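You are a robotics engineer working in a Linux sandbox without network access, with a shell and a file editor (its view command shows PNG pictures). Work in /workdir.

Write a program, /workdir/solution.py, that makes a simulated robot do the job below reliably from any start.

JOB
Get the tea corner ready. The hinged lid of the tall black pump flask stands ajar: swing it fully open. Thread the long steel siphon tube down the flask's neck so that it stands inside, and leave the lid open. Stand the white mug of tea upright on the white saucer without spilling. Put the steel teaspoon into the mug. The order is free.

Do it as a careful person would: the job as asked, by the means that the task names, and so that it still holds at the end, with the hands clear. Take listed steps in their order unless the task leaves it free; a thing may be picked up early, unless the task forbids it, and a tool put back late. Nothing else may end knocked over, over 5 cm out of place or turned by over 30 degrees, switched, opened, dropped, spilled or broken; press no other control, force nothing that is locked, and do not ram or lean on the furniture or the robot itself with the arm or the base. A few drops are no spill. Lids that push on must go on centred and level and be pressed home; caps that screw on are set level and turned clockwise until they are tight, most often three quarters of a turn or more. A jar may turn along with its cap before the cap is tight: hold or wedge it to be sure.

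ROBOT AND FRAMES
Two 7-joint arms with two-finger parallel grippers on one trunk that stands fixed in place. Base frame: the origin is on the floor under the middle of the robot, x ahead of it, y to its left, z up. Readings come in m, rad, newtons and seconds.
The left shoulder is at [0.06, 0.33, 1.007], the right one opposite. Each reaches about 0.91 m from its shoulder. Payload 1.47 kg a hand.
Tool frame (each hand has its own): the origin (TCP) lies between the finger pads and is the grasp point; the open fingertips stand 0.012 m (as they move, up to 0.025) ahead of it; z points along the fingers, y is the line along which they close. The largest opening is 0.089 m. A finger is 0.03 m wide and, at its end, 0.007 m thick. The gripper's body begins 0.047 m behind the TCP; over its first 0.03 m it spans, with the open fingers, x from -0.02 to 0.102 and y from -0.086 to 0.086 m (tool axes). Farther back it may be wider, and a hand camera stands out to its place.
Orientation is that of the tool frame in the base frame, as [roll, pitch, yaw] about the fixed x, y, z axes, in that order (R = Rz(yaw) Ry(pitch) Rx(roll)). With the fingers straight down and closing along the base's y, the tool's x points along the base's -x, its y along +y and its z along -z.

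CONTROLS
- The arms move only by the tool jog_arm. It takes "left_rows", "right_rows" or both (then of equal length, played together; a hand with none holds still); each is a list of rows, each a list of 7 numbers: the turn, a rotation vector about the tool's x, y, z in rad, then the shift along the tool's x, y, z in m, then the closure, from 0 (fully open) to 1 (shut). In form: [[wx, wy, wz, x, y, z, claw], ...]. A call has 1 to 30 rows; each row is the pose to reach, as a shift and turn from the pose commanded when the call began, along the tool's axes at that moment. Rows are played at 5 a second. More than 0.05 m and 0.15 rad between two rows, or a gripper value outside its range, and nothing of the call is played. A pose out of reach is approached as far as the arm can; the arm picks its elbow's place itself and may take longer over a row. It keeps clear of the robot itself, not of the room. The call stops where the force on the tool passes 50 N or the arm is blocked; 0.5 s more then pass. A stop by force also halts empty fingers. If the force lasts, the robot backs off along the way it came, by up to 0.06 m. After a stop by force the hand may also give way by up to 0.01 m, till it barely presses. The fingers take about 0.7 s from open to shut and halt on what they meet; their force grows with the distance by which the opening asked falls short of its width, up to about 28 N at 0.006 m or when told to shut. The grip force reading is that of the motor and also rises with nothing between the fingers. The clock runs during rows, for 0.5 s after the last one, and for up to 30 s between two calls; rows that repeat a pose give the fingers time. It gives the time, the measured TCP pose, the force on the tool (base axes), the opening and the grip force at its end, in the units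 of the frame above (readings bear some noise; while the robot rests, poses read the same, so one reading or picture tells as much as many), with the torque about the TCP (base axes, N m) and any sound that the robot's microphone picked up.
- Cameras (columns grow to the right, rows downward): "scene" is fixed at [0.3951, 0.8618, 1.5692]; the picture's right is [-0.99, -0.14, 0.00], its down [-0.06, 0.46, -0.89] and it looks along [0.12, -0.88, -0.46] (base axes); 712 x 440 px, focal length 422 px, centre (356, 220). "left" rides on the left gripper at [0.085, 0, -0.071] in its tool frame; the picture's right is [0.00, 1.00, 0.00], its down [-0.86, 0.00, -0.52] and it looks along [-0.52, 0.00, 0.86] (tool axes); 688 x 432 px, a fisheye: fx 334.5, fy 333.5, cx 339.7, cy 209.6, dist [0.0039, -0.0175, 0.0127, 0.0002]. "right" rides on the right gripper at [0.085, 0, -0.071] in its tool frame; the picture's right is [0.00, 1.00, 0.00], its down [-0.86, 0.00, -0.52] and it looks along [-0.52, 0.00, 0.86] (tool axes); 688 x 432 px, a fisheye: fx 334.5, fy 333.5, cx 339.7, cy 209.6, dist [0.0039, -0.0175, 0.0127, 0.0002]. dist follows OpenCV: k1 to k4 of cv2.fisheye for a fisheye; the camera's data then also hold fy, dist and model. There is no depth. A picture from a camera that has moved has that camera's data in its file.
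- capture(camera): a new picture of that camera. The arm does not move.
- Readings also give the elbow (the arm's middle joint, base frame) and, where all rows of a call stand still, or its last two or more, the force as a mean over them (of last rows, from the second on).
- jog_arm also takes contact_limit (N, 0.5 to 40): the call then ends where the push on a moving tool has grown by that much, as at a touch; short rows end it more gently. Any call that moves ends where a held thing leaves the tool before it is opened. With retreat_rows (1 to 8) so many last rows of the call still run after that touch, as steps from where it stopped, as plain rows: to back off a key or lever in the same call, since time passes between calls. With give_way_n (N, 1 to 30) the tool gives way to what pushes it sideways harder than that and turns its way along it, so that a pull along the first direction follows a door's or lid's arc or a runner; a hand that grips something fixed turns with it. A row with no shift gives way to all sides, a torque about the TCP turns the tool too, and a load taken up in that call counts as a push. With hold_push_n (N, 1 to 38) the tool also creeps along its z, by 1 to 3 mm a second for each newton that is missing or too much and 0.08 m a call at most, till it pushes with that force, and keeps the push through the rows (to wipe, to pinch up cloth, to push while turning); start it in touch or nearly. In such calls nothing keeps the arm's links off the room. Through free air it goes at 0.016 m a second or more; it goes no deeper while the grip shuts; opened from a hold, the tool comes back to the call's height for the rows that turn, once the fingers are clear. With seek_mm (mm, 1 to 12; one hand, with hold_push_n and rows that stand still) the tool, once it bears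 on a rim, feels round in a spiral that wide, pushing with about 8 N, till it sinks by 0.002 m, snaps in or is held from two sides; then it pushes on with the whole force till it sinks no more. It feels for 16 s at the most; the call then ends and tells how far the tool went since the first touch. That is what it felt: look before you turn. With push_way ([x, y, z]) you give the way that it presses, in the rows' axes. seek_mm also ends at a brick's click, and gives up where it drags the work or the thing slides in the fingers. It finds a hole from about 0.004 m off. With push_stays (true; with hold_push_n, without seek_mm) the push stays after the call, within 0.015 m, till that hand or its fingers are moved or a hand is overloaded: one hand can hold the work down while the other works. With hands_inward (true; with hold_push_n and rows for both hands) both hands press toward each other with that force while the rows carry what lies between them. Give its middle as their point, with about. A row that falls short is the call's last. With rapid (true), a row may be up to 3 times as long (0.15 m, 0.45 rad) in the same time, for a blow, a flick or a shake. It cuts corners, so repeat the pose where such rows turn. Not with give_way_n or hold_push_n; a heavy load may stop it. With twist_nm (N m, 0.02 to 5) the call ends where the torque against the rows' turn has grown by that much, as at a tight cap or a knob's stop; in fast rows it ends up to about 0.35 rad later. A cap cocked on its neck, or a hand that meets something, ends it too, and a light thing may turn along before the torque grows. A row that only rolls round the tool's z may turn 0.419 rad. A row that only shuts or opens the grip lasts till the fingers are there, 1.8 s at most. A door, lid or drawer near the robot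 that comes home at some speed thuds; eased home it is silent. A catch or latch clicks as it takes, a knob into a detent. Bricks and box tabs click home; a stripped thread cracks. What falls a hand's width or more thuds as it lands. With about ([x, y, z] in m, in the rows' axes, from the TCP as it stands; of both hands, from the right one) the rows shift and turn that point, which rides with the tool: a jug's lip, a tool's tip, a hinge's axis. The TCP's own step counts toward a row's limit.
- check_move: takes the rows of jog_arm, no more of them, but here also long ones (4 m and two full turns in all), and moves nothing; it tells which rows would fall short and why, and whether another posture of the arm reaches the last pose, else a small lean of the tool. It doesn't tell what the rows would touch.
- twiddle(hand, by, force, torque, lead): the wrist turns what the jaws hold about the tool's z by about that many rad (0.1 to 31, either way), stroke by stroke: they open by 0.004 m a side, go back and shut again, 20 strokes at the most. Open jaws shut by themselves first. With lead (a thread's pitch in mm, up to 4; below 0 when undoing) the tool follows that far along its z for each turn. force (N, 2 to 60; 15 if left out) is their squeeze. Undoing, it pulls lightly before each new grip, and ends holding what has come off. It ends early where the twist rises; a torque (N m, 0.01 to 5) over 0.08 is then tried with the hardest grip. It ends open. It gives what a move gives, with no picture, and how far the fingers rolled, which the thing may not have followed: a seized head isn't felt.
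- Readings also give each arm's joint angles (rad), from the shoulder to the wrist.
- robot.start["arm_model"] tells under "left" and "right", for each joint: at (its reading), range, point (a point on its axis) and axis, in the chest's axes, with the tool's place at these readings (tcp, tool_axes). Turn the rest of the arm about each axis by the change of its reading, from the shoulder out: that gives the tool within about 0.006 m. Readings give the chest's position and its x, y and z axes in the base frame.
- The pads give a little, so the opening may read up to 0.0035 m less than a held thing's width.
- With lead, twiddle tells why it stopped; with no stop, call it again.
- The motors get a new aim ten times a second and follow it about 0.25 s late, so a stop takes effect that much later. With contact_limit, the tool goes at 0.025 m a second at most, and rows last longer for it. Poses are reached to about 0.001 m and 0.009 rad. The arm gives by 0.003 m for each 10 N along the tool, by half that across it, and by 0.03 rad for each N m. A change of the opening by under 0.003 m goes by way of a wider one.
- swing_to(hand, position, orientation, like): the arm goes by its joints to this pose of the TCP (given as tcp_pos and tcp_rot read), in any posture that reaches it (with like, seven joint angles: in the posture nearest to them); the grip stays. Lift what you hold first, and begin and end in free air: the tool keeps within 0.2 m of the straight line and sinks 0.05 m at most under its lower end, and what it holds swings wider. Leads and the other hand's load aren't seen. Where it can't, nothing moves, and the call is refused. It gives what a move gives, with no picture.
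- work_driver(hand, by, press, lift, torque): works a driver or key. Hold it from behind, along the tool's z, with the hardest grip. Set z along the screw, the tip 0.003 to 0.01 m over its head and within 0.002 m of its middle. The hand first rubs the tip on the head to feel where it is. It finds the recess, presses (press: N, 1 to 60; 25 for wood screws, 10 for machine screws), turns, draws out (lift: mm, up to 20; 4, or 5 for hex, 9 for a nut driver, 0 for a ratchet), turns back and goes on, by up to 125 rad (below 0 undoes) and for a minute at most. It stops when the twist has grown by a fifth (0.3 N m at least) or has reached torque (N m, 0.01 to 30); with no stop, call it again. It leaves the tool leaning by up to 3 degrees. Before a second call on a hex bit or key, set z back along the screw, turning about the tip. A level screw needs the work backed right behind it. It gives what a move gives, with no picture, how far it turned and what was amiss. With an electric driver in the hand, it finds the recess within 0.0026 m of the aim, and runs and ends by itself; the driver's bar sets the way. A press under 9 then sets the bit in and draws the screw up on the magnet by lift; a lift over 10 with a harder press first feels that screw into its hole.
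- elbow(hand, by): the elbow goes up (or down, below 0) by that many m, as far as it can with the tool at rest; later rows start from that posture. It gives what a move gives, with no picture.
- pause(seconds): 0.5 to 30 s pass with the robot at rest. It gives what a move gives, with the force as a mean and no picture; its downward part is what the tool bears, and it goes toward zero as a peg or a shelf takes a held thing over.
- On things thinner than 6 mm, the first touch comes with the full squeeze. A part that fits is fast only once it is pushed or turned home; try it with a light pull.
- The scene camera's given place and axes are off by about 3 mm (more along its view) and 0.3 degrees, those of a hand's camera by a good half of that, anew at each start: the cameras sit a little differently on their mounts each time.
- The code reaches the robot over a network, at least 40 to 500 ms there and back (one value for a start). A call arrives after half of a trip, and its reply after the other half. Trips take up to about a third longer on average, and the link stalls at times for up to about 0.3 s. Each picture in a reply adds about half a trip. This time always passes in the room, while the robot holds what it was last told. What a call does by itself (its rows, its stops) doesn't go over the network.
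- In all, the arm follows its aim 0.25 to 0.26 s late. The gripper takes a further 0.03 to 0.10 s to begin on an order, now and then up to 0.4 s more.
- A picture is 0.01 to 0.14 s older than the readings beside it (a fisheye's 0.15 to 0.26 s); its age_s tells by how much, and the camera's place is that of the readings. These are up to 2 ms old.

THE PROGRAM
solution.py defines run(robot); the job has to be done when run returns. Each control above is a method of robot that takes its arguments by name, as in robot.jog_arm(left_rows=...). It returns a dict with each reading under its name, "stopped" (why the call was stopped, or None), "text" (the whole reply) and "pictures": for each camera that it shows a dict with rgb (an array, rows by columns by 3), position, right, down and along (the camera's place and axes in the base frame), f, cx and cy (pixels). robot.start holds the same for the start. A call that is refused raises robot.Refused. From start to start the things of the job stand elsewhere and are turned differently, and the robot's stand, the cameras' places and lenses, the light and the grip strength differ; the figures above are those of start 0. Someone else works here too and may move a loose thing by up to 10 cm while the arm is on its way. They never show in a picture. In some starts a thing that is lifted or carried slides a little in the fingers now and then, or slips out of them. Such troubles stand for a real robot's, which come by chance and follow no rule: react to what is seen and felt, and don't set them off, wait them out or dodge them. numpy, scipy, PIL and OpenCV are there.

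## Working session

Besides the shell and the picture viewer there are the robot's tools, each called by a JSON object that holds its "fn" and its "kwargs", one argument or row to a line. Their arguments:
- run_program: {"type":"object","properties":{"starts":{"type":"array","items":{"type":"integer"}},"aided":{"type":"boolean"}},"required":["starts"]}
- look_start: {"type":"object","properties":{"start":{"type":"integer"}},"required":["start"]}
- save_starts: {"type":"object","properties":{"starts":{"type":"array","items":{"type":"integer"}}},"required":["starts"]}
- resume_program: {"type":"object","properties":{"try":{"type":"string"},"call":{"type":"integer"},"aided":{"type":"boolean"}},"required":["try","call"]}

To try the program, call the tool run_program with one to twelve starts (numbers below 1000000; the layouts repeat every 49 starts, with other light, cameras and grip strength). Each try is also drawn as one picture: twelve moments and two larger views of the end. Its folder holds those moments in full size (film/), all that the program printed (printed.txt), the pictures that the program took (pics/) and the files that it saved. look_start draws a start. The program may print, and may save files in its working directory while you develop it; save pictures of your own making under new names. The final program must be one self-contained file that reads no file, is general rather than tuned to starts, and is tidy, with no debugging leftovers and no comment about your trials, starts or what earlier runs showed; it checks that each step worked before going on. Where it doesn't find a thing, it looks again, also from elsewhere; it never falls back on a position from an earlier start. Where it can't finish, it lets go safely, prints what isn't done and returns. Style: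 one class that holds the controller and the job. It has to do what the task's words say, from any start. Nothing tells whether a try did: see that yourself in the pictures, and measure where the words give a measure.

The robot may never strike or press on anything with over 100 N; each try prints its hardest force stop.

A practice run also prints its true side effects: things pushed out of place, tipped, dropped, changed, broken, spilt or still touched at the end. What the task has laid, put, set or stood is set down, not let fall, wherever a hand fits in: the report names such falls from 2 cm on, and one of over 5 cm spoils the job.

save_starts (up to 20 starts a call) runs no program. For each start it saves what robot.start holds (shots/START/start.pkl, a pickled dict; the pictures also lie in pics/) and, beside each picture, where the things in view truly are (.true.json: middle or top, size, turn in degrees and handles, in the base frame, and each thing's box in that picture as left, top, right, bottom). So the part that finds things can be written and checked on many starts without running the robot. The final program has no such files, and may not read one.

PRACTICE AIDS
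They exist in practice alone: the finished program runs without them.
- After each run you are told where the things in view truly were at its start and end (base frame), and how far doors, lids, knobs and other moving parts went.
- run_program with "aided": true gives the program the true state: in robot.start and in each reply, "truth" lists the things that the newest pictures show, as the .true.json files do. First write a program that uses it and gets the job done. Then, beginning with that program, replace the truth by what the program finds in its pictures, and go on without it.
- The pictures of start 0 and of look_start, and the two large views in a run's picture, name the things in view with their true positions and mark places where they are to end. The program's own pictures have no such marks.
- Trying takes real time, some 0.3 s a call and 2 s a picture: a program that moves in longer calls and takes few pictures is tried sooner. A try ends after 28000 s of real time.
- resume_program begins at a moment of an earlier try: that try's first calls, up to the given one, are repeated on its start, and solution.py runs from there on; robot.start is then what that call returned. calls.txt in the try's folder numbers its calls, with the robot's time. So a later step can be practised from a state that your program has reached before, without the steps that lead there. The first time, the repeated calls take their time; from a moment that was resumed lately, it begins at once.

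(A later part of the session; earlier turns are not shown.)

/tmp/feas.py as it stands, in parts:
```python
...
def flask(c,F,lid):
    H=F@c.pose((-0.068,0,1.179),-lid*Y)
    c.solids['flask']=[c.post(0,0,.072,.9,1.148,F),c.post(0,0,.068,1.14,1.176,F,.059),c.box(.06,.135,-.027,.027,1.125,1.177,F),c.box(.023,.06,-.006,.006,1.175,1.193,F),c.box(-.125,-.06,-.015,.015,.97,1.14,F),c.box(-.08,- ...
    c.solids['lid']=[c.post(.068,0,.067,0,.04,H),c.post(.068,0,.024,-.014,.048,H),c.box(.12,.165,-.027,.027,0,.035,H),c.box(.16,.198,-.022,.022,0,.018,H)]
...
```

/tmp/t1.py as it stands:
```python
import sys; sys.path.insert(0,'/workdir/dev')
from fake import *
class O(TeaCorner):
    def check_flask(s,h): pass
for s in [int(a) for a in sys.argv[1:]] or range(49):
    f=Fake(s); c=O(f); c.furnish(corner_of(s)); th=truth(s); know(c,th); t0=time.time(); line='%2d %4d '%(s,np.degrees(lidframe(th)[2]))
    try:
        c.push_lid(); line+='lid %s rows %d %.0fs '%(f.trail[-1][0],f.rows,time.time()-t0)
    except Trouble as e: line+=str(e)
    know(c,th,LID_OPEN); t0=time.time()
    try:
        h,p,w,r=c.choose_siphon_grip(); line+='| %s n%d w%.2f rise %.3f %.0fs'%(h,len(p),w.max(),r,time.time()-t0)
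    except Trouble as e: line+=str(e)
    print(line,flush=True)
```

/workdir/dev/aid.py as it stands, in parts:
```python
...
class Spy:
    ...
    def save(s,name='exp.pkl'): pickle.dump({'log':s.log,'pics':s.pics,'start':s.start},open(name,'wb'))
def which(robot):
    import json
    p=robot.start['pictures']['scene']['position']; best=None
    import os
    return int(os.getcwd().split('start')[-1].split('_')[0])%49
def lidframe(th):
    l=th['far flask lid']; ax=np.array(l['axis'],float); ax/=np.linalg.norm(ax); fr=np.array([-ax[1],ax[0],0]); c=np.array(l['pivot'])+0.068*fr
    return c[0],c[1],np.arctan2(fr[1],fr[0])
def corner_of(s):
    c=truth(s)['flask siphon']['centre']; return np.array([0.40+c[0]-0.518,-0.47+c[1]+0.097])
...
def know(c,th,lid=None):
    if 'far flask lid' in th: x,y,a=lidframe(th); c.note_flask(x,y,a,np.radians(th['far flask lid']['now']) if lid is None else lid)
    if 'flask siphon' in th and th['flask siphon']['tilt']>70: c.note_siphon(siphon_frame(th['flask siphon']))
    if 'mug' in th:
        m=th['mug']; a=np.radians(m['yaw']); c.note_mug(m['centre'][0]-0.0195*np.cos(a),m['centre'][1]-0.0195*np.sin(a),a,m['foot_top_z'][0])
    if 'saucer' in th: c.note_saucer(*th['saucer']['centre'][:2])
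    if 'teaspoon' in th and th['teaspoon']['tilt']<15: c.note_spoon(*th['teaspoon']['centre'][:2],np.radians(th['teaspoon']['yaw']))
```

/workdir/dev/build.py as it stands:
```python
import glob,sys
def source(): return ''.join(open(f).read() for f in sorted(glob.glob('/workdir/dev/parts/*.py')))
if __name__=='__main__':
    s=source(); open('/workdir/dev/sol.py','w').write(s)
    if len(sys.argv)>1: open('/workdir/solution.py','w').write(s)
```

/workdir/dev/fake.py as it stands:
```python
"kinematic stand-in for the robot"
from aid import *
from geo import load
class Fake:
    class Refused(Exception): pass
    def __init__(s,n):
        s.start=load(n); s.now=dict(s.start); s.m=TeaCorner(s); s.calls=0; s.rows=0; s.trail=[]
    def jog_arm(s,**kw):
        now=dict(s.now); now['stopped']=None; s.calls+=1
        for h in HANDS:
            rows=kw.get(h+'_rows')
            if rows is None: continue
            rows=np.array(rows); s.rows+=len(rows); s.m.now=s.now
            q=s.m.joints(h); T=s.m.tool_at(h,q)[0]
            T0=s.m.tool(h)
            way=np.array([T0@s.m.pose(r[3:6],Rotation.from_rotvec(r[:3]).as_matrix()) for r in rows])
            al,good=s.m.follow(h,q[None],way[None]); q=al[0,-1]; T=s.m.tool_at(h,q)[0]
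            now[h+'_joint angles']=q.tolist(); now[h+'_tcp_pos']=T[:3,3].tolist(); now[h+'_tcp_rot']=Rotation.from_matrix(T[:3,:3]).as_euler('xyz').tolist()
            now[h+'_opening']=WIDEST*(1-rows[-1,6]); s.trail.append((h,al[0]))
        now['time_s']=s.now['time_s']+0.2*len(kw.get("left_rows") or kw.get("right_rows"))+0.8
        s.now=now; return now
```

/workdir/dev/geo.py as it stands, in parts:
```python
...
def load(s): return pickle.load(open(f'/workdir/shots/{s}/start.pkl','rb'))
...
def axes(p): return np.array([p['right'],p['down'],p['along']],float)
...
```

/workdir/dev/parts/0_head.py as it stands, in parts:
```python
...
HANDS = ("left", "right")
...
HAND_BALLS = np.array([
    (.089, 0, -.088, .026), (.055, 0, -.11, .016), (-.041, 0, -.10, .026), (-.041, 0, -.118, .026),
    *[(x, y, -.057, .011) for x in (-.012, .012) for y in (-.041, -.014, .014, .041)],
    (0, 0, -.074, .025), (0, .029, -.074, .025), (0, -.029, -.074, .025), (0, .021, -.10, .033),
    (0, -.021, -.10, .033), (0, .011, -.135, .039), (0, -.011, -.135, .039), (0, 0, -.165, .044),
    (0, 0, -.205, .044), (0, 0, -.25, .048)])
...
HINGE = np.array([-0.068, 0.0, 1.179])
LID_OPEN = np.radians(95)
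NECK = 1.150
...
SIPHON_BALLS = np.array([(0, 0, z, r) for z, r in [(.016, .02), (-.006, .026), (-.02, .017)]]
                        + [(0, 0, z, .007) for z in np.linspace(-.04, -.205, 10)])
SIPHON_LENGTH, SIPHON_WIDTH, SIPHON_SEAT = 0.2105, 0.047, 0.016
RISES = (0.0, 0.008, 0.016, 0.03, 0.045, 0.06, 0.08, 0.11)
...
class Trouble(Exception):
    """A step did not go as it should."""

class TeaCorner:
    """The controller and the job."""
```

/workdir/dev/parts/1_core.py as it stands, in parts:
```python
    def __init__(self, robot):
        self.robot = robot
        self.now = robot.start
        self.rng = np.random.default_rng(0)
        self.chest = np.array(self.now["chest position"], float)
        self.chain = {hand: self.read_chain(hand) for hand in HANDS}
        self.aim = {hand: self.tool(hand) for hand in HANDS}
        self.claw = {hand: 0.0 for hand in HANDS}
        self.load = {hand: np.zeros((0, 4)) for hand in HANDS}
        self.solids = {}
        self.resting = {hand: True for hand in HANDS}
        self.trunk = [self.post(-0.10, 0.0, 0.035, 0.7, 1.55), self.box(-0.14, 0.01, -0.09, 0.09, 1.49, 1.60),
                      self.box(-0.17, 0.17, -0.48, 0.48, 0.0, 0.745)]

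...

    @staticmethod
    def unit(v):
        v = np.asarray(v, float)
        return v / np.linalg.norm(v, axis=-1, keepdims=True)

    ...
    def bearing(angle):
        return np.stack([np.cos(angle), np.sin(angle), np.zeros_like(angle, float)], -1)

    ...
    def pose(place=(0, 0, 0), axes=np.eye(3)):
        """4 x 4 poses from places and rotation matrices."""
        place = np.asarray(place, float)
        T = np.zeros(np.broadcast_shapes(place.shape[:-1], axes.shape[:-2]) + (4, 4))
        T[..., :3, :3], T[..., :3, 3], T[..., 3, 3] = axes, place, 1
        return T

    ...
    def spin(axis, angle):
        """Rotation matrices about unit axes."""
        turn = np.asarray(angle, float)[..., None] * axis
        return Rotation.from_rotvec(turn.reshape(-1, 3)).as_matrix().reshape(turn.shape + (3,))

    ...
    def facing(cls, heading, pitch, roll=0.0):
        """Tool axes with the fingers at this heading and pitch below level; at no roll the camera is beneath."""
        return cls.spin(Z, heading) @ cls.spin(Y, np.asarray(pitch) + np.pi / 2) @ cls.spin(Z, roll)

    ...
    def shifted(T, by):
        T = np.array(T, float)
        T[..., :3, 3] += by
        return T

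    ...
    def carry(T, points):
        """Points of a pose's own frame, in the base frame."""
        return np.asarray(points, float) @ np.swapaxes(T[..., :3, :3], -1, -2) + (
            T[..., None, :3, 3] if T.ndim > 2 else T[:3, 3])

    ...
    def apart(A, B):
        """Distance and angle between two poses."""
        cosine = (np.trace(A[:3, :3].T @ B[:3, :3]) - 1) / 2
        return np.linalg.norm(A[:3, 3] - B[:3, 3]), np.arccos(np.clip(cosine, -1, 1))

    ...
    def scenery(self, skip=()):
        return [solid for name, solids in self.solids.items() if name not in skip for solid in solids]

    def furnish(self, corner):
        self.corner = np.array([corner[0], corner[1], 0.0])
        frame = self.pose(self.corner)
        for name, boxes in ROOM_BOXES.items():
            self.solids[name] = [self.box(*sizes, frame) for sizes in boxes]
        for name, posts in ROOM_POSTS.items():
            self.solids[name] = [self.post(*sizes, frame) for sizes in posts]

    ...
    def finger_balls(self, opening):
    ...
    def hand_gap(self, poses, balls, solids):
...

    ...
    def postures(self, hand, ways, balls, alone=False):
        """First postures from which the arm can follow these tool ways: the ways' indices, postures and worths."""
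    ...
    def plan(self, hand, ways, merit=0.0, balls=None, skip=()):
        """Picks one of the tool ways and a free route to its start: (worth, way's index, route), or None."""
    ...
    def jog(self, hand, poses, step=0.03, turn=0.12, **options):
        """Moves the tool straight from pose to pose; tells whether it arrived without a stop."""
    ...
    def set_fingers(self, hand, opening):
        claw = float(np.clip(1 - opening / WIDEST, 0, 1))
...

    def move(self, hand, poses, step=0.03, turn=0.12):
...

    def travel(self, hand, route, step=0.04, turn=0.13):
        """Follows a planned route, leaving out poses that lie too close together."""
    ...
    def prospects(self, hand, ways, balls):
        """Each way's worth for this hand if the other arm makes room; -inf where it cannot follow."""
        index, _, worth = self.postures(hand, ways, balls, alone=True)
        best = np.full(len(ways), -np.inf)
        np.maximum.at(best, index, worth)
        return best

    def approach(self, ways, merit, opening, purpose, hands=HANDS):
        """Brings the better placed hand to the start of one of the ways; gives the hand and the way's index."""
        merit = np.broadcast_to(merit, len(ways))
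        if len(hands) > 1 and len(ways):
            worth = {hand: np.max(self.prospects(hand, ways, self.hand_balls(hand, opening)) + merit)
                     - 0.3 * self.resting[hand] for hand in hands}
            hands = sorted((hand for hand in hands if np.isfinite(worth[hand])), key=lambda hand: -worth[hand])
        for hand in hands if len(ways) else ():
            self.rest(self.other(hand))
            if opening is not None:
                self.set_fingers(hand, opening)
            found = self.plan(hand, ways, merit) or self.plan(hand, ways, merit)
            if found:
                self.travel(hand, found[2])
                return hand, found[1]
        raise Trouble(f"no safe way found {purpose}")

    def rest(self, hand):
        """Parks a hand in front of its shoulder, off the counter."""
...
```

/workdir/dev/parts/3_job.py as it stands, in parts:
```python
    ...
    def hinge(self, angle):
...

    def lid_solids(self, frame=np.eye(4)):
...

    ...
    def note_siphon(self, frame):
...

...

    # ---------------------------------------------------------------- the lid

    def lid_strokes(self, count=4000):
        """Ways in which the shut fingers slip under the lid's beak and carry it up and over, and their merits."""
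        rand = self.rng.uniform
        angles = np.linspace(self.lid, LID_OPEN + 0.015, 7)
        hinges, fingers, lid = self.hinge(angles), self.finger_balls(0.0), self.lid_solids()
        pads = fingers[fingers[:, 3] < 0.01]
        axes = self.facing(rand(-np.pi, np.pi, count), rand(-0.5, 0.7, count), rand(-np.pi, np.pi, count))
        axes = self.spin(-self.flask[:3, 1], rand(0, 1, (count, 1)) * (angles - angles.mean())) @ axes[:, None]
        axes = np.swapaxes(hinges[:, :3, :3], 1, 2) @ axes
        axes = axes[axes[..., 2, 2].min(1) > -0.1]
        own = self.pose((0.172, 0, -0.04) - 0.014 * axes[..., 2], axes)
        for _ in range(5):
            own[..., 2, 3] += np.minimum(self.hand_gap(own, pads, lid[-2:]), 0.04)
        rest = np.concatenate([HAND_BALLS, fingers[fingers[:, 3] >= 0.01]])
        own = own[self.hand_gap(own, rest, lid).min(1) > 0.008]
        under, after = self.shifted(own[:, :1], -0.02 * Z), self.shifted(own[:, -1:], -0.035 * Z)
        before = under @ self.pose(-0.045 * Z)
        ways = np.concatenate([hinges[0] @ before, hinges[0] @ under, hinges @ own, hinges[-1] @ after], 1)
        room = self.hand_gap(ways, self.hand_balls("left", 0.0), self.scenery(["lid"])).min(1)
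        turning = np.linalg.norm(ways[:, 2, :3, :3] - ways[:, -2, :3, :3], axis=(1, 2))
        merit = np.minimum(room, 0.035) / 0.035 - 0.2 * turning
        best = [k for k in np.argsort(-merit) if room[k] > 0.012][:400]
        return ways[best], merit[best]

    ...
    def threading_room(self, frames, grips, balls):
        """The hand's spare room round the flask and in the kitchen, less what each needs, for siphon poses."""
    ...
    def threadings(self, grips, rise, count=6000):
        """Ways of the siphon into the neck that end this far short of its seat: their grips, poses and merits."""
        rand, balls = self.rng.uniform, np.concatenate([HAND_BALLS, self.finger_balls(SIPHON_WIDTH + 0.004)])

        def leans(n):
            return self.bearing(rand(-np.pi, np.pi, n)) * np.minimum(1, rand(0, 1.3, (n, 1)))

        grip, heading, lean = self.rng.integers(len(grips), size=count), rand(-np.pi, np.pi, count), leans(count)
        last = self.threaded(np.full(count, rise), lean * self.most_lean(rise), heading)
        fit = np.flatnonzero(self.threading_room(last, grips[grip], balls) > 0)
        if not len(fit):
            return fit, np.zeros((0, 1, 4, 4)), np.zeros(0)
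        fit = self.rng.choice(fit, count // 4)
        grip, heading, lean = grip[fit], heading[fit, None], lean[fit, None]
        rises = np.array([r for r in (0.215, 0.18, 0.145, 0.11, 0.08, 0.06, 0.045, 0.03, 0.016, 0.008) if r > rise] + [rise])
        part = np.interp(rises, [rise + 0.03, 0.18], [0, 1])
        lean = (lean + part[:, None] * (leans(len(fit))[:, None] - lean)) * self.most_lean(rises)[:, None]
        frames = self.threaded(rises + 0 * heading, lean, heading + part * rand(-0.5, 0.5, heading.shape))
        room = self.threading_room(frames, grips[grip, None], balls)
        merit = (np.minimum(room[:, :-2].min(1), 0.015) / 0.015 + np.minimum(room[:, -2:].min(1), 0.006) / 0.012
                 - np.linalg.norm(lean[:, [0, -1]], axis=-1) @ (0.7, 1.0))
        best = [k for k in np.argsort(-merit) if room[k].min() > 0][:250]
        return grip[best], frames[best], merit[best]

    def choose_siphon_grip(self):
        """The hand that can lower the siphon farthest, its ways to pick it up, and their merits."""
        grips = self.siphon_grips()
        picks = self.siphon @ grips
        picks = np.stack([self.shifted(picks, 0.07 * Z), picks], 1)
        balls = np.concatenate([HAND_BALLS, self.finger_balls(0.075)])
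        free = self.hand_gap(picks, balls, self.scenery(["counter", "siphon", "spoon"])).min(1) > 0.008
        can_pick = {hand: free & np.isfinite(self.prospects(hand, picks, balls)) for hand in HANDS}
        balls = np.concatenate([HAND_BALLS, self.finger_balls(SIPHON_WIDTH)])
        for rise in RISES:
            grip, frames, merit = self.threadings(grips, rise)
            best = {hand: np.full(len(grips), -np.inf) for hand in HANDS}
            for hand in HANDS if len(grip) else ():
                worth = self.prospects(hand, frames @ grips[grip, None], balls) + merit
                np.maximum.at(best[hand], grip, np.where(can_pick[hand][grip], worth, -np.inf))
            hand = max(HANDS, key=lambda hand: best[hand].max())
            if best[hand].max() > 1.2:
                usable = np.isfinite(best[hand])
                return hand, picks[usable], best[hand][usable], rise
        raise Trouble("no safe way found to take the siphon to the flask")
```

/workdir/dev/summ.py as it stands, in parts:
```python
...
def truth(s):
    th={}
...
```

```bash
cd /workdir && python3 - <<'E'
p='/workdir/dev/parts/3_job.py'; s=open(p).read()
s=s.replace('''        axes = axes[axes[..., 2, 2].min(1) > -0.1]
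        own = self.pose((0.172, 0, -0.04) - 0.014 * axes[..., 2], axes)
''','''        axes = axes[axes[..., 2, 2].min(1) > -0.68]
        slant = np.maximum(-axes[..., 2, 2], 0)
        own = self.pose((0.172, 0, -0.04) - (0.014 + 0.02 * slant[..., None]) * axes[..., 2], axes)
''')
s=s.replace('''        own = own[self.hand_gap(own, rest, lid).min(1) > 0.008]
''','''        clear = self.hand_gap(own, rest, lid).min(1) > 0.004
        own, slant = own[clear], slant[clear].max(1)
''')
s=s.replace('''        merit = np.minimum(room, 0.035) / 0.035 - 0.2 * turning
        best = [k for k in np.argsort(-merit) if room[k] > 0.012][:400]
''','''        merit = np.minimum(room, 0.035) / 0.035 - 0.2 * turning - 3 * slant ** 2
        best = np.flatnonzero((room > 0.012) & self.in_reach(ways).all(1))[:400]
''')
s=s.replace('''        fit = np.flatnonzero(self.threading_room(last, grips[grip], balls) > 0)
''','''        fit = np.flatnonzero((self.threading_room(last, grips[grip], balls) > 0) & self.in_reach(last @ grips[grip]))
''')
a=s.index('        picks = self.siphon @ grips'); b=s.index('        balls = np.concatenate([HAND_BALLS, self.finger_balls(SIPHON_WIDTH)])')
s=s[:a]+'''        picks, pick_grip, pick_merit = self.siphon_picks(self.siphon, grips)
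        balls = np.concatenate([HAND_BALLS, self.finger_balls(SIPHON_OPENING)])
        can_pick = {hand: pick_grip[np.isfinite(self.prospects(hand, picks, balls))] for hand in HANDS}
'''+s[b:]
s=s.replace('np.where(can_pick[hand][grip], worth, -np.inf)','np.where(np.isin(grip, can_pick[hand]), worth, -np.inf)')
s=s.replace('''                usable = np.isfinite(best[hand])
                return hand, picks[usable], best[hand][usable], rise
''','''                merit = best[hand][pick_grip] + pick_merit
                return hand, picks[np.isfinite(merit)], merit[np.isfinite(merit)], rise
''')
s=s.replace('''    def choose_siphon_grip(self):''','''    def siphon_picks(self, frame, grips):
        """Ways down to these grips on the lying siphon that are clear: the ways, their grips and their merits."""
        grip, twist = (part.ravel() for part in np.meshgrid(np.arange(len(grips)), (-0.15, 0.0, 0.15)))
        picks = frame @ self.pose(axes=self.spin(Z, twist)) @ grips[grip]
        ways = np.stack([picks @ self.pose(-back * Z) for back in (0.08, 0.04, 0.0)], 1)
        balls = np.concatenate([HAND_BALLS, self.finger_balls(SIPHON_OPENING)])
        room = self.hand_gap(ways, balls, self.scenery(["counter", "siphon", "spoon"])).min(1)
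        free = (room > 0.008) & (self.hand_gap(picks, balls, self.solids["counter"]) > 0.001)
        return ways[free], grip[free], (np.minimum(room, 0.03) / 0.03 - 2 * np.abs(twist))[free]

    def choose_siphon_grip(self):''')
open(p,'w').write(s)
p='/workdir/dev/parts/1_core.py'; s=open(p).read()
s=s.replace('''    @staticmethod
    def fingertip(''','''    def in_reach(self, poses):
        """A rough test of whether either wrist can get to these tool poses."""
        wrists = poses[..., :3, 3] - 0.246 * poses[..., :3, 2]
        return np.min([np.linalg.norm(wrists - chain["points"][1], axis=-1) for chain in self.chain.values()], 0) < 0.71

    @staticmethod
    def fingertip(''')
open(p,'w').write(s)
p='/workdir/dev/parts/0_head.py'; s=open(p).read()
s=s.replace('SIPHON_SEAT = 0.2105, 0.047, 0.016','SIPHON_SEAT, SIPHON_OPENING = 0.2105, 0.047, 0.016, 0.064')
open(p,'w').write(s)
E
python3 dev/build.py; export OMP_NUM_THREADS=1 OPENBLAS_NUM_THREADS=1 && (python3 /tmp/t1.py $(seq 0 24) > /tmp/o1 2>&1 &  python3 /tmp/t1.py $(seq 25 48) > /tmp/o2 2>&1; wait); cat /tmp/o1 /tmp/o2 | cut -c1-150 | tail -52
```

```text
 0   81 lid right rows 75 9s no safe way found to take the siphon to the flask
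 1  -91 lid right rows 71 5s | right n12 w3.02 rise 0.016 8s
 2   24 lid right rows 90 3s | right n12 w3.44 rise 0.030 5s
 3  -70 lid right rows 107 5s | right n9 w3.26 rise 0.030 6s
 4   41 lid right rows 81 7s | left n3 w3.35 rise 0.030 4s
 5    3 lid left rows 89 4s | left n4 w4.11 rise 0.045 7s
 6   42 lid left rows 73 5s | right n12 w3.14 rise 0.030 4s
 7  -77 lid right rows 78 8s | right n2 w2.54 rise 0.016 5s
 8  -78 lid right rows 73 5s | right n3 w2.29 rise 0.000 3s
 9 -167 lid right rows 73 10s | right n18 w3.64 rise 0.000 4s
10  -53 lid right rows 81 5s | right n12 w2.99 rise 0.030 5s
11 -103 lid right rows 68 6s | right n3 w2.41 rise 0.000 2s
12   86 lid right rows 72 8s | right n4 w2.39 rise 0.000 3s
13 -148 lid right rows 82 4s | right n18 w3.81 rise 0.000 2s
14  -59 no safe way found to the lid| right n7 w3.37 rise 0.030 3s
15 -102 lid right rows 72 6s | right n12 w3.20 rise 0.000 3s
16  145 lid right rows 74 3s | right n18 w3.24 rise 0.000 2s
17  174 lid right rows 94 4s | right n18 w4.06 rise 0.000 3s
18   71 lid left rows 72 8s | left n4 w3.97 rise 0.016 10s
19  -62 lid right rows 89 4s | right n15 w3.61 rise 0.030 4s
20 -112 lid left rows 87 7s | right n18 w3.40 rise 0.000 3s
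21   -5 no safe way found to the lid| right n6 w2.39 rise 0.060 4s
22  163 lid right rows 70 5s | right n15 w3.73 rise 0.000 3s
23   10 lid left rows 87 3s | right n3 w2.86 rise 0.030 3s
24 -103 lid right rows 68 6s | right n18 w3.22 rise 0.000 2s
25   88 lid left rows 72 10s | right n10 w3.31 rise 0.000 4s
26  124 lid right rows 71 7s | right n18 w3.33 rise 0.000 4s
27   47 lid right rows 70 7s | right n18 w3.21 rise 0.030 5s
28  -49 lid right rows 68 5s | right n13 w3.72 rise 0.045 8s
29   53 lid right rows 83 10s | right n7 w2.95 rise 0.016 4s
30  -40 no safe way found to the lid| right n6 w2.78 rise 0.030 4s
31  -63 lid right rows 89 6s | right n15 w3.40 rise 0.030 5s
32  -85 lid right rows 69 5s | right n3 w2.29 rise 0.000 3s
33 -174 lid right rows 94 6s | right n18 w4.07 rise 0.000 5s
34   38 lid right rows 73 6s | left n9 w3.32 rise 0.030 4s
35 -143 lid right rows 75 7s | right n18 w3.36 rise 0.000 3s
36   44 lid right rows 72 5s | right n15 w3.14 rise 0.030 3s
37    6 no safe way found to the lid| left n6 w2.70 rise 0.045 9s
38   95 lid right rows 75 8s | right n14 w3.16 rise 0.000 3s
39   75 lid right rows 84 8s | right n3 w2.38 rise 0.008 5s
40  -79 lid right rows 82 4s | right n9 w3.00 rise 0.000 3s
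41 -119 lid left rows 107 8s | right n15 w3.31 rise 0.000 3s
42   92 lid right rows 72 7s | right n18 w3.66 rise 0.000 4s
43  137 lid right rows 72 5s | right n18 w3.14 rise 0.000 4s
44  -11 no safe way found to the lidno safe way found to take the siphon to the flask
45  -81 lid right rows 69 5s | right n15 w3.49 rise 0.000 4s
46  118 lid right rows 69 6s | right n15 w3.60 rise 0.000 3s
47  166 lid right rows 71 6s | right n18 w3.73 rise 0.000 4s
48   10 no safe way found to the lid| right n3 w2.36 rise 0.045 4s
```

```bash
cd /workdir && python3 - <<'E'
p='/workdir/dev/parts/3_job.py'; s=open(p).read()
a=s.index('    # ---------------------------------------------------------------- the lid')
s=s[:a]+'''    # ---------------------------------------------------------------- taking and letting go

    def follow_shift(self, planned, seen, way, name):
        """The way moved along with a thing that is seen close to where the way was planned for."""
        distance, angle = self.apart(planned, seen)
        if distance > 0.015 or angle > 0.2:
            raise Trouble(f"the {name} is no longer where it was")
        return seen @ np.linalg.inv(planned) @ way

    def take(self, hand, way, widths, name):
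        """Goes along the way and shuts the fingers; backs out again unless they hold something of these widths."""
        opening = self.opening(hand)
        self.move(hand, way[:-1], step=0.015)
        if self.jog(hand, way[-1:], step=0.005, contact_limit=5):
            self.set_fingers(hand, 0.0)
            if widths[0] < self.opening(hand) < widths[1]:
                return
            self.set_fingers(hand, opening)
        self.move(hand, way[-2::-1], step=0.015)
        raise Trouble(f"the fingers missed the {name}")

    def hold(self, hand, name, frame, balls):
        """Notes that a thing now rides in the hand; gives the tool's pose in the thing's frame."""
        grip = np.linalg.inv(frame) @ self.aim[hand]
        self.load[hand] = np.c_[self.carry(np.linalg.inv(grip), balls[:, :3]), balls[:, 3]]
        self.solids.pop(name, None)
        return grip

    def let_go(self, hand, opening, way):
        self.set_fingers(hand, opening)
        self.load[hand] = np.zeros((0, 4))
        self.move(hand, way, step=0.012)

    def backing(self, poses, *distances):
        """Ways that lie these distances behind the tool poses."""
        return np.stack([poses @ self.pose(-distance * Z) for distance in distances], -3)

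    def bare_balls(self, opening):
        return np.concatenate([HAND_BALLS, self.finger_balls(opening)])

    # ---------------------------------------------------------------- the lid

    def lid_pushes(self, angles, count=5000):
        """Ways in which the shut fingers slip under the lid's beak and carry it over, and their merits."""
        rand = self.rng.uniform
        hinges, fingers, lid = self.hinge(angles), self.finger_balls(0.0), self.lid_solids()
        pad = fingers[:, 3] < 0.01
        axes = self.facing(rand(-np.pi, np.pi, count), rand(-0.5, 0.7, count), rand(-np.pi, np.pi, count))
        axes = self.spin(-self.flask[:3, 1], rand(0, 1, (count, 1)) * (angles - angles.mean())) @ axes[:, None]
        axes = np.swapaxes(hinges[:, :3, :3], 1, 2) @ axes
        axes = axes[axes[..., 2, 2].min(1) > -0.45]
        slant = np.maximum(-axes[..., 2, 2], 0)
        own = self.pose((0.172, 0, -0.04) - (0.014 + 0.02 * slant[..., None]) * axes[..., 2], axes)
        for _ in range(5):
            own[..., 2, 3] += np.minimum(self.hand_gap(own, fingers[pad], lid[-2:]), 0.04)
        clear = self.hand_gap(own, np.concatenate([HAND_BALLS, fingers[~pad]]), lid).min(1) > 0.005
        own, slant = own[clear], slant[clear].max(1)
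        before, after = self.backing(self.shifted(own[:, 0], -0.02 * Z), 0.045, 0.0), self.shifted(own[:, -1:], -0.035 * Z)
        turning = np.linalg.norm(own[:, 0, :3, :3] - own[:, -1, :3, :3], axis=(1, 2))
        return np.concatenate([hinges[0] @ before, hinges @ own, hinges[-1] @ after], 1), 0.2 * turning - 3 * slant ** 2

    def lid_pinches(self, angles):
        """Ways in which the fingers take the lid's beak by its sides, from behind, and turn with it."""
        pitch, roll = (part.ravel() for part in np.meshgrid(np.radians(np.arange(40, 95, 5)), (0, np.pi)))
        axes = self.facing(0.0, pitch, roll)
        own = self.pose((0.160, 0, 0.012) - 0.011 * axes[..., 2], axes)
        own = own[self.hand_gap(own, HAND_BALLS, self.lid_solids()) > 0.005]
        hinges = self.hinge(angles)
        ways = [hinges[0] @ self.backing(own, 0.07, 0.035), hinges @ own[:, None], hinges[-1] @ self.backing(own, 0.06)]
        return np.concatenate(ways, 1), np.zeros(len(own))

    def reach_lid(self):
        """Brings a hand to the lid; gives the hand, its way and its opening."""
        self.solids["swing"] = self.lid_solids(self.hinge(LID_OPEN))
        try:
            for strokes, opening, end in [(self.lid_pushes, 0.0, 0.015), (self.lid_pinches, 0.075, 0.0)]:
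                ways, merit = strokes(np.linspace(self.lid, LID_OPEN + end, 7))
                room = self.hand_gap(ways, self.bare_balls(opening), self.scenery(["lid", "swing"])).min(1)
                good = np.flatnonzero((room > 0.01) & self.in_reach(ways).all(1))[:400]
                try:
                    hand, k = self.approach(ways[good], (merit + np.minimum(room, 0.035) / 0.035)[good], opening, "to the lid")
                    return hand, ways[good[k]], opening
                except NoWay:
                    if opening:
                        raise
        finally:
            del self.solids["swing"]

    def swing_lid(self):
        planned = self.flask
        hand, way, opening = self.reach_lid()
        self.check_flask(hand)
        way = self.follow_shift(planned, self.flask, way, "flask")
        if opening:
            self.take(hand, way[:3], (0.02, 0.062), "lid")
        else:
            self.move(hand, way[:2], step=0.015)
        swung = self.jog(hand, way[2:-1], step=0.005, turn=0.05, contact_limit=20 if opening else 8)
        self.let_go(hand, opening, [self.aim[hand] @ np.linalg.inv(way[-2]) @ way[-1]])
        self.solids["lid"] = self.lid_solids(self.hinge(LID_OPEN)) + ([] if swung else self.solids["lid"])

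    def open_lid(self):
        self.find_flask()
        if self.lid < LID_OPEN - LID_SLACK:
            self.swing_lid()
            self.find_flask()
        if self.lid < LID_OPEN - LID_SLACK:
            raise Trouble(f"the lid stands at {np.degrees(self.lid):.0f} degrees")

    # ---------------------------------------------------------------- the siphon

    def siphon_grips(self):
        """Tool poses in the siphon's frame: across its flange, at several slants, the camera on either side."""
        slant, roll = np.meshgrid(np.radians([12, 20, 28, 36, 44]), [0, np.pi])
        axes = self.facing(0.0, slant.ravel(), roll.ravel())
        return self.pose(0.003 * Z - 0.013 * axes[..., 2], axes)

    def siphon_picks(self, frame, grips):
        """Clear ways down to these grips on the lying siphon: the ways, their grips and their merits."""
        grip, twist = (part.ravel() for part in np.meshgrid(np.arange(len(grips)), (-0.15, 0.0, 0.15)))
        ways = self.backing(frame @ self.pose(axes=self.spin(Z, twist)) @ grips[grip], 0.08, 0.03, 0.0)
        balls = self.bare_balls(SIPHON_OPENING)
        room = self.hand_gap(ways, balls, self.scenery(["counter", "siphon", "spoon"])).min(1)
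        free = (room > 0.008) & (self.hand_gap(ways[:, -1], balls, self.solids["counter"]) > 0.001)
        return ways[free], grip[free], (np.minimum(room, 0.03) / 0.03 - 2 * np.abs(twist))[free]

    def threaded(self, rise, lean, heading, lift=0.0):
        """Poses of the siphon this far short of its seat, with the tube through the middle of the neck."""
        tilt = np.linalg.norm(lean, axis=-1) + 1e-9
        axes = self.spin(np.cross(Z, lean) / tilt[..., None], tilt)
        place = self.carry(self.flask, (0, 0, NECK - 0.008)) + axes[..., 2] * (SIPHON_SEAT + 0.008 + rise)[..., None]
        return self.pose(place + np.asarray(lift)[..., None] * Z, axes @ self.spin(Z, heading))

    @staticmethod
    def most_lean(rise):
        """How far the siphon can lean this far short of its seat before its tip or its plug touches."""
        return np.interp(rise, [0.008, 0.016, 0.045, 0.08, 0.11], [0.0, 0.25, 0.30, 0.40, 0.55])

    def threading_room(self, frames, tools):
        """The least spare room that hand and tube have at the flask, beyond what each part of the scene needs."""
        balls = self.bare_balls(SIPHON_WIDTH + 0.004)
        return np.minimum.reduce([
            self.hand_gap(tools, balls, self.scenery(["flask", "lid", "siphon"])) - 0.010,
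            self.hand_gap(tools, balls, self.solids["lid"]) - 0.002,
            self.hand_gap(tools, balls, self.solids["flask"]) + 0.001,
            self.hand_gap(frames, SIPHON_BALLS[3:], self.solids["lid"] + self.solids["flask"][1:]) + 0.002])

    def threadings(self, grips, rise, count=6000):
        """Tool ways that thread the siphon to this far short of its seat and back away: ways, grips and merits."""
        rand = self.rng.uniform

        def leans(n):
            return self.bearing(rand(-np.pi, np.pi, n)) * np.minimum(1, rand(0, 1.3, (n, 1)))

        grip, heading, lean = self.rng.integers(len(grips), size=count), rand(-np.pi, np.pi, count), leans(count)
        last = self.threaded(np.full(count, rise), lean * self.most_lean(rise), heading)
        fit = np.flatnonzero((self.threading_room(last, last @ grips[grip]) > 0) & self.in_reach(last @ grips[grip]))
        fit = self.rng.choice(fit, count // 4) if len(fit) else np.arange(1)
        grip, heading, lean = grip[fit], heading[fit, None], lean[fit, None]
        rises = np.array([0.1865, 0.1865, 0.145] + [r for r in RISES[::-1] if r >= rise] + [rise])
        lift = np.r_[0.058, 0.02, np.zeros(len(rises) - 2)]
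        part = np.interp(rises, [rise + 0.03, 0.18], [0, 1])
        lean = (lean + part[:, None] * (leans(len(fit))[:, None] - lean)) * (self.most_lean(rises) + 5 * lift)[:, None]
        frames = self.threaded(rises + 0 * heading, lean, heading + part * rand(-0.5, 0.5, heading.shape), lift)
        ways = frames @ grips[grip, None]
        ways[:, -1] = ways[:, -1] @ self.pose(-0.045 * Z)
        room = self.threading_room(frames, ways)
        merit = (np.minimum(room[:, :-4].min(1), 0.015) / 0.015 + np.minimum(room[:, -4:].min(1), 0.006) / 0.012
                 - np.linalg.norm(lean[:, [1, -1]], axis=-1) @ (0.7, 1.0))
        best = np.array([k for k in np.argsort(-merit) if room[k].min() > 0][:250], int)
        return ways[best], grip[best], merit[best]

    def siphon_prospects(self):
        """For each hand, what each grip is worth at the flask: the farther it lowers the siphon, the more."""
        grips, balls = self.siphon_grips(), self.bare_balls(SIPHON_WIDTH)
        best, enough = {hand: np.full(len(grips), -np.inf) for hand in HANDS}, 2
        for rise in RISES:
            ways, grip, merit = self.threadings(grips, rise)
            for hand in HANDS:
                np.maximum.at(best[hand], grip, self.prospects(hand, ways, balls) + merit - 100 * rise)
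            enough -= max(worth.max() for worth in best.values()) > 1.2 - 100 * rise
            if not enough:
                break
        return best

    def pick_siphon(self):
        """Takes the siphon by its head and lifts it; gives the hand and the tool's pose in the siphon's frame."""
        worth, balls = self.siphon_prospects(), self.bare_balls(SIPHON_OPENING)
        ways, grip, merit = self.siphon_picks(self.siphon, self.siphon_grips())
        merits = {hand: worth[hand][grip] + merit for hand in HANDS}
        totals = {hand: np.max(merits[hand] + self.prospects(hand, ways, balls), initial=-np.inf) for hand in HANDS}
        hand = max(HANDS, key=totals.get)
        if totals[hand] < max(best.max() for best in worth.values()) + 0.5 and not self.siphon_shifted:
            self.shift_siphon()
            return self.pick_siphon()
        planned, good = self.siphon, np.isfinite(merits[hand])
        way = ways[good][self.approach(ways[good], merits[hand][good], SIPHON_OPENING, "to the siphon", [hand])[1]]
        self.check_siphon(hand)
        way = self.follow_shift(planned, self.siphon, way, "siphon")
        self.take(hand, way, (0.038, 0.052), "siphon")
        grip = self.hold(hand, "siphon", self.siphon, SIPHON_BALLS)
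        self.move(hand, [self.shifted(way[-1], 0.02 * Z), self.shifted(way[0], 0.01 * Z)], step=0.012)
        return hand, grip

    def shift_siphon(self):
        """Takes the siphon by its tube and lays it where a hand can get at its head."""
        self.siphon_shifted, rand, count = True, self.rng.uniform, 400
        middle = self.carry(self.siphon, -0.05 * Z)
        tube = self.unit(self.siphon[:3, 2] * (1, 1, 0))
        heading = np.arctan2(tube[1], tube[0])
        turns = rand(-1, 1, count) * rand(0, np.pi, count)
        places = np.c_[self.corner[:2] + rand((0.05, 0.15), (0.25, 0.6), (count, 2)), np.full(count, middle[2])]
        moves = self.pose(places, self.spin(Z, turns)) @ self.pose(-middle)
        frames = moves @ self.siphon
        inside = self.carry(frames, SIPHON_BALLS[:, :3])[..., 0].min(1) > self.corner[0] + 0.05
        free = self.hand_gap(frames, SIPHON_BALLS, self.scenery(["counter", "siphon"])) > 0.02
        value = np.array([np.sum(self.siphon_picks(frame, self.siphon_grips())[2]) if ok else -np.inf
                          for frame, ok in zip(frames, inside & free)])
        to_wall = -frames[:, 1, 2]
        value = value / 15 + to_wall - 3 * np.linalg.norm(places - middle, axis=1) - 0.2 * np.abs(turns)
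        best = np.argsort(-value)[:12]
        grasps = np.array([self.pose(middle - 0.015 * axes[:, 2], axes) for pitch in (1.15, np.pi / 2, 2.0)
                           for axes in self.facing(heading, pitch, np.array([0, np.pi]))])
        grasps, moved = np.tile(grasps, (len(best), 1, 1)), np.repeat(moves[best], len(grasps), 0)
        ways = np.stack([self.shifted(pose, up * Z) for pose, up in
                         [(grasps, 0.09), (grasps, 0.03), (grasps, 0), (grasps, 0.025)]]
                        + [self.shifted(moved @ grasps, up * Z) for up in (0.025, -0.001, 0.08)], 1)
        room = self.hand_gap(ways, self.bare_balls(0.03), self.scenery(["counter", "siphon", "spoon"])).min(1)
        merit = np.repeat(value[best], len(ways) // len(best)) + np.minimum(room, 0.03) / 0.03
        good, planned = np.isfinite(merit) & (room > 0.006), self.siphon
        hand, k = self.approach(ways[good], merit[good], 0.03, "to shift the siphon")
        self.check_siphon(hand)
        way = ways[good][k]
        way[:4] = self.follow_shift(planned, self.siphon, way[:4], "siphon")
        self.take(hand, way[:3], (0.003, 0.012), "siphon's tube")
        self.move(hand, way[3:5], step=0.012, turn=0.06)
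        self.jog(hand, way[5:6], step=0.004, contact_limit=3)
        self.let_go(hand, 0.03, way[6:])
        self.note_siphon(moved[good][k] @ planned)
        self.find_siphon()

    def reach_neck(self, hand, grip):
        """Brings the siphon's tip over the neck; gives the tool's way down and how far short of the seat it ends."""
        balls = self.bare_balls(SIPHON_WIDTH)
        for rise in RISES:
            ways, _, merit = self.threadings(grip[None], rise)
            found = self.plan(hand, ways, merit, balls) if len(ways) else None
            if found:
                self.travel(hand, found[2], step=0.025, turn=0.1)
                return ways[found[1]], rise
        raise NoWay("no safe way found into the flask's neck")

    def thread_siphon(self):
        self.find_siphon()
        hand, grip = self.pick_siphon()
        planned = self.flask
        way, rise = self.reach_neck(hand, grip)
        print("rise", rise)
        self.check_flask(hand)
        way = self.follow_shift(planned, self.flask, way, "flask")
        arrived = self.jog(hand, way[:-1], step=0.005, turn=0.04, contact_limit=3)
        print("arrived", arrived, self.apart(self.aim[hand], way[-2]))
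        self.let_go(hand, SIPHON_WIDTH + 0.008, [self.aim[hand] @ np.linalg.inv(way[-2]) @ way[-1]])
'''
open(p,'w').write(s)
p='/workdir/dev/parts/1_core.py'; s=open(p).read()
s=s.replace('raise Trouble(f"no safe way found {purpose}")','raise NoWay(f"no safe way found {purpose}")')
s=s.replace('''        index, _, worth = self.postures(hand, ways, balls, alone=True)
        best = np.full(len(ways), -np.inf)
        np.maximum.at(best, index, worth)
''','''        best = np.full(len(ways), -np.inf)
        if len(ways):
            index, _, worth = self.postures(hand, ways, balls, alone=True)
            np.maximum.at(best, index, worth)
''')
s=s.replace('''        self.solids = {}
''','''        self.solids = {}
        self.siphon_shifted = False
''')
open(p,'w').write(s)
p='/workdir/dev/parts/0_head.py'; s=open(p).read()
s=s.replace('LID_OPEN = np.radians(95)','LID_OPEN, LID_SLACK = np.radians(95), np.radians(3)')
s=s.replace('''class TeaCorner:''','''class NoWay(Trouble):
    """No safe way was found for a move."""


class TeaCorner:''')
open(p,'w').write(s)
E
cat > /tmp/t1.py <<'E'
import sys; sys.path.insert(0,'/workdir/dev')
from fake import *
import io,contextlib
class O(TeaCorner):
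    def check_flask(s,h): pass
    def check_siphon(s,h): pass
    def find_siphon(s): pass
    def take(s,h,way,w,n): s.move(h,way); s.set_fingers(h,w[0]+0.004); s.notes.append(n+':'+h[0])
for s in [int(a) for a in sys.argv[1:]] or range(49):
    f=Fake(s); c=O(f); c.notes=[]; c.furnish(corner_of(s)); th=truth(s); know(c,th); t0=time.time(); line='%2d %4d '%(s,np.degrees(lidframe(th)[2]))
    try:
        c.swing_lid(); line+='lid %s %d %.0fs '%(f.trail[-1][0][0],f.rows,time.time()-t0)
    except Trouble as e: line+=str(e)
    know(c,th,LID_OPEN); t0=time.time(); o=io.StringIO()
    try:
        with contextlib.redirect_stdout(o): c.thread_siphon()
    except Trouble as e: line+=str(e)
    print(line,c.notes,o.getvalue()[:10],f.rows,'%.0fs'%(time.time()-t0),flush=True)
E
cat > /tmp/par.sh <<'E'
export OMP_NUM_THREADS=1 OPENBLAS_NUM_THREADS=1
f=$1; shift
if [ $# -eq 0 ]; then set -- $(seq 0 48); fi
a=();b=();k=0; for s in "$@"; do if [ $((k%2)) -eq 0 ]; then a+=($s); else b+=($s); fi; k=$((k+1)); done
python3 $f "${a[@]}" > /tmp/o1 2>&1 &
if [ ${#b[@]} -gt 0 ]; then python3 $f "${b[@]}" > /tmp/o2 2>&1; else : > /tmp/o2; fi
wait
cat /tmp/o1 /tmp/o2 | sort -n -s | cut -c1-200
E
python3 dev/build.py; bash /tmp/par.sh /tmp/t1.py 0 2 5 14 21 30 37 44 48 9 16 12
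```

```text
 0   81 lid r 92 10s  ["siphon's tube:r", 'siphon:r'] rise 0.016 282 28s
a 225 11s
 2   24 lid r 101 3s  ['siphon:r'] rise 0.03
 5    3 lid l 89 5s no safe way found to the siphon []  91 12s
 9 -167 lid r 74 13s  ['siphon:r'] rise 0.008 231 21s
12   86 lid r 89 9s  ['siphon:r'] rise 0.045 235 27s
14  -59 no safe way found to the lid ['siphon:r'] rise 0.11
16  145 lid r 74 6s  ['siphon:r'] rise 0.0
21   -5 lid r 93 6s  ['lid:r', 'siphon:r'] rise 0.11
30  -40 lid r 90 6s no safe way found into the flask's neck ['siphon:r']  123 29s
37    6 no safe way found to the lid ['siphon:l'] rise 0.06
44  -11 lid r 94 4s no safe way found to the siphon ['lid:r', "siphon's tube:l"]  154 22s
48   10 no safe way found to the lid ['siphon:r'] rise 0.06
 97 28s
 161 16s
 163 19s
 229 23s
 258 13s
```

```bash
cd /workdir && cat > dev/oracle.py <<'E'
from aid import *
class Oracle(TeaCorner):
    def truth(s,cam='scene'):
        r=s.robot.capture(camera=cam); th={t['name']:t for t in r['truth']}; s.th={**getattr(s,'th',{}),**th}; return th
    def show(s,tag,*names):
        th=s.truth()
        for n in names:
            t=th.get(n)
            if t: print(tag,n,{k:t[k] for k in ('centre','yaw','tilt','now','foot_top_z') if k in t})
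    def find_flask(s):
        th=s.truth(); know(s,{'far flask lid':th['far flask lid']}); print('flask',np.round(lidframe(th),3),th['far flask lid']['now'],th['pump flask']['tilt'])
    def check_flask(s,h): s.find_flask(); s.robot.capture(camera=h)
    def find_siphon(s):
        t=s.truth().get('flask siphon')
        if t: s.note_siphon(s.pose(np.array(t['centre'])+0.092*s.siphon[:3,2],s.siphon[:3,:3])); print('siphon',t['centre'],t['yaw'],t['tilt'])
    def check_siphon(s,h): s.find_siphon(); s.robot.capture(camera=h)
    def take(s,h,way,w,n):
        try: TeaCorner.take(s,h,way,w,n)
        finally: print('take',n,h,s.opening(h),s.now[h+'_ft_force']); s.robot.capture(camera=h)
    def let_go(s,h,o,way):
        print('let go',s.now[h+'_ft_force'],s.now['stopped']); s.show('before','flask siphon'); s.robot.capture(camera=h); TeaCorner.let_go(s,h,o,way); s.robot.capture(camera=h)
E
cat > solution.py <<'E'
import sys
sys.path.insert(0,'/workdir/dev')
from oracle import *
def run(robot):
    s=which(robot); r=Spy(robot,False); c=Oracle(r); c.furnish(corner_of(s)); know(c,truth(s))
    try:
        try: c.open_lid()
        except Trouble as e: print('TROUBLE',e)
        c.thread_siphon(); c.show('end','flask siphon','pump flask')
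        for h in HANDS: c.rest(h)
    except Trouble as e: print('TROUBLE',e)
    finally: r.save()
E
```

```text
(no output)
```

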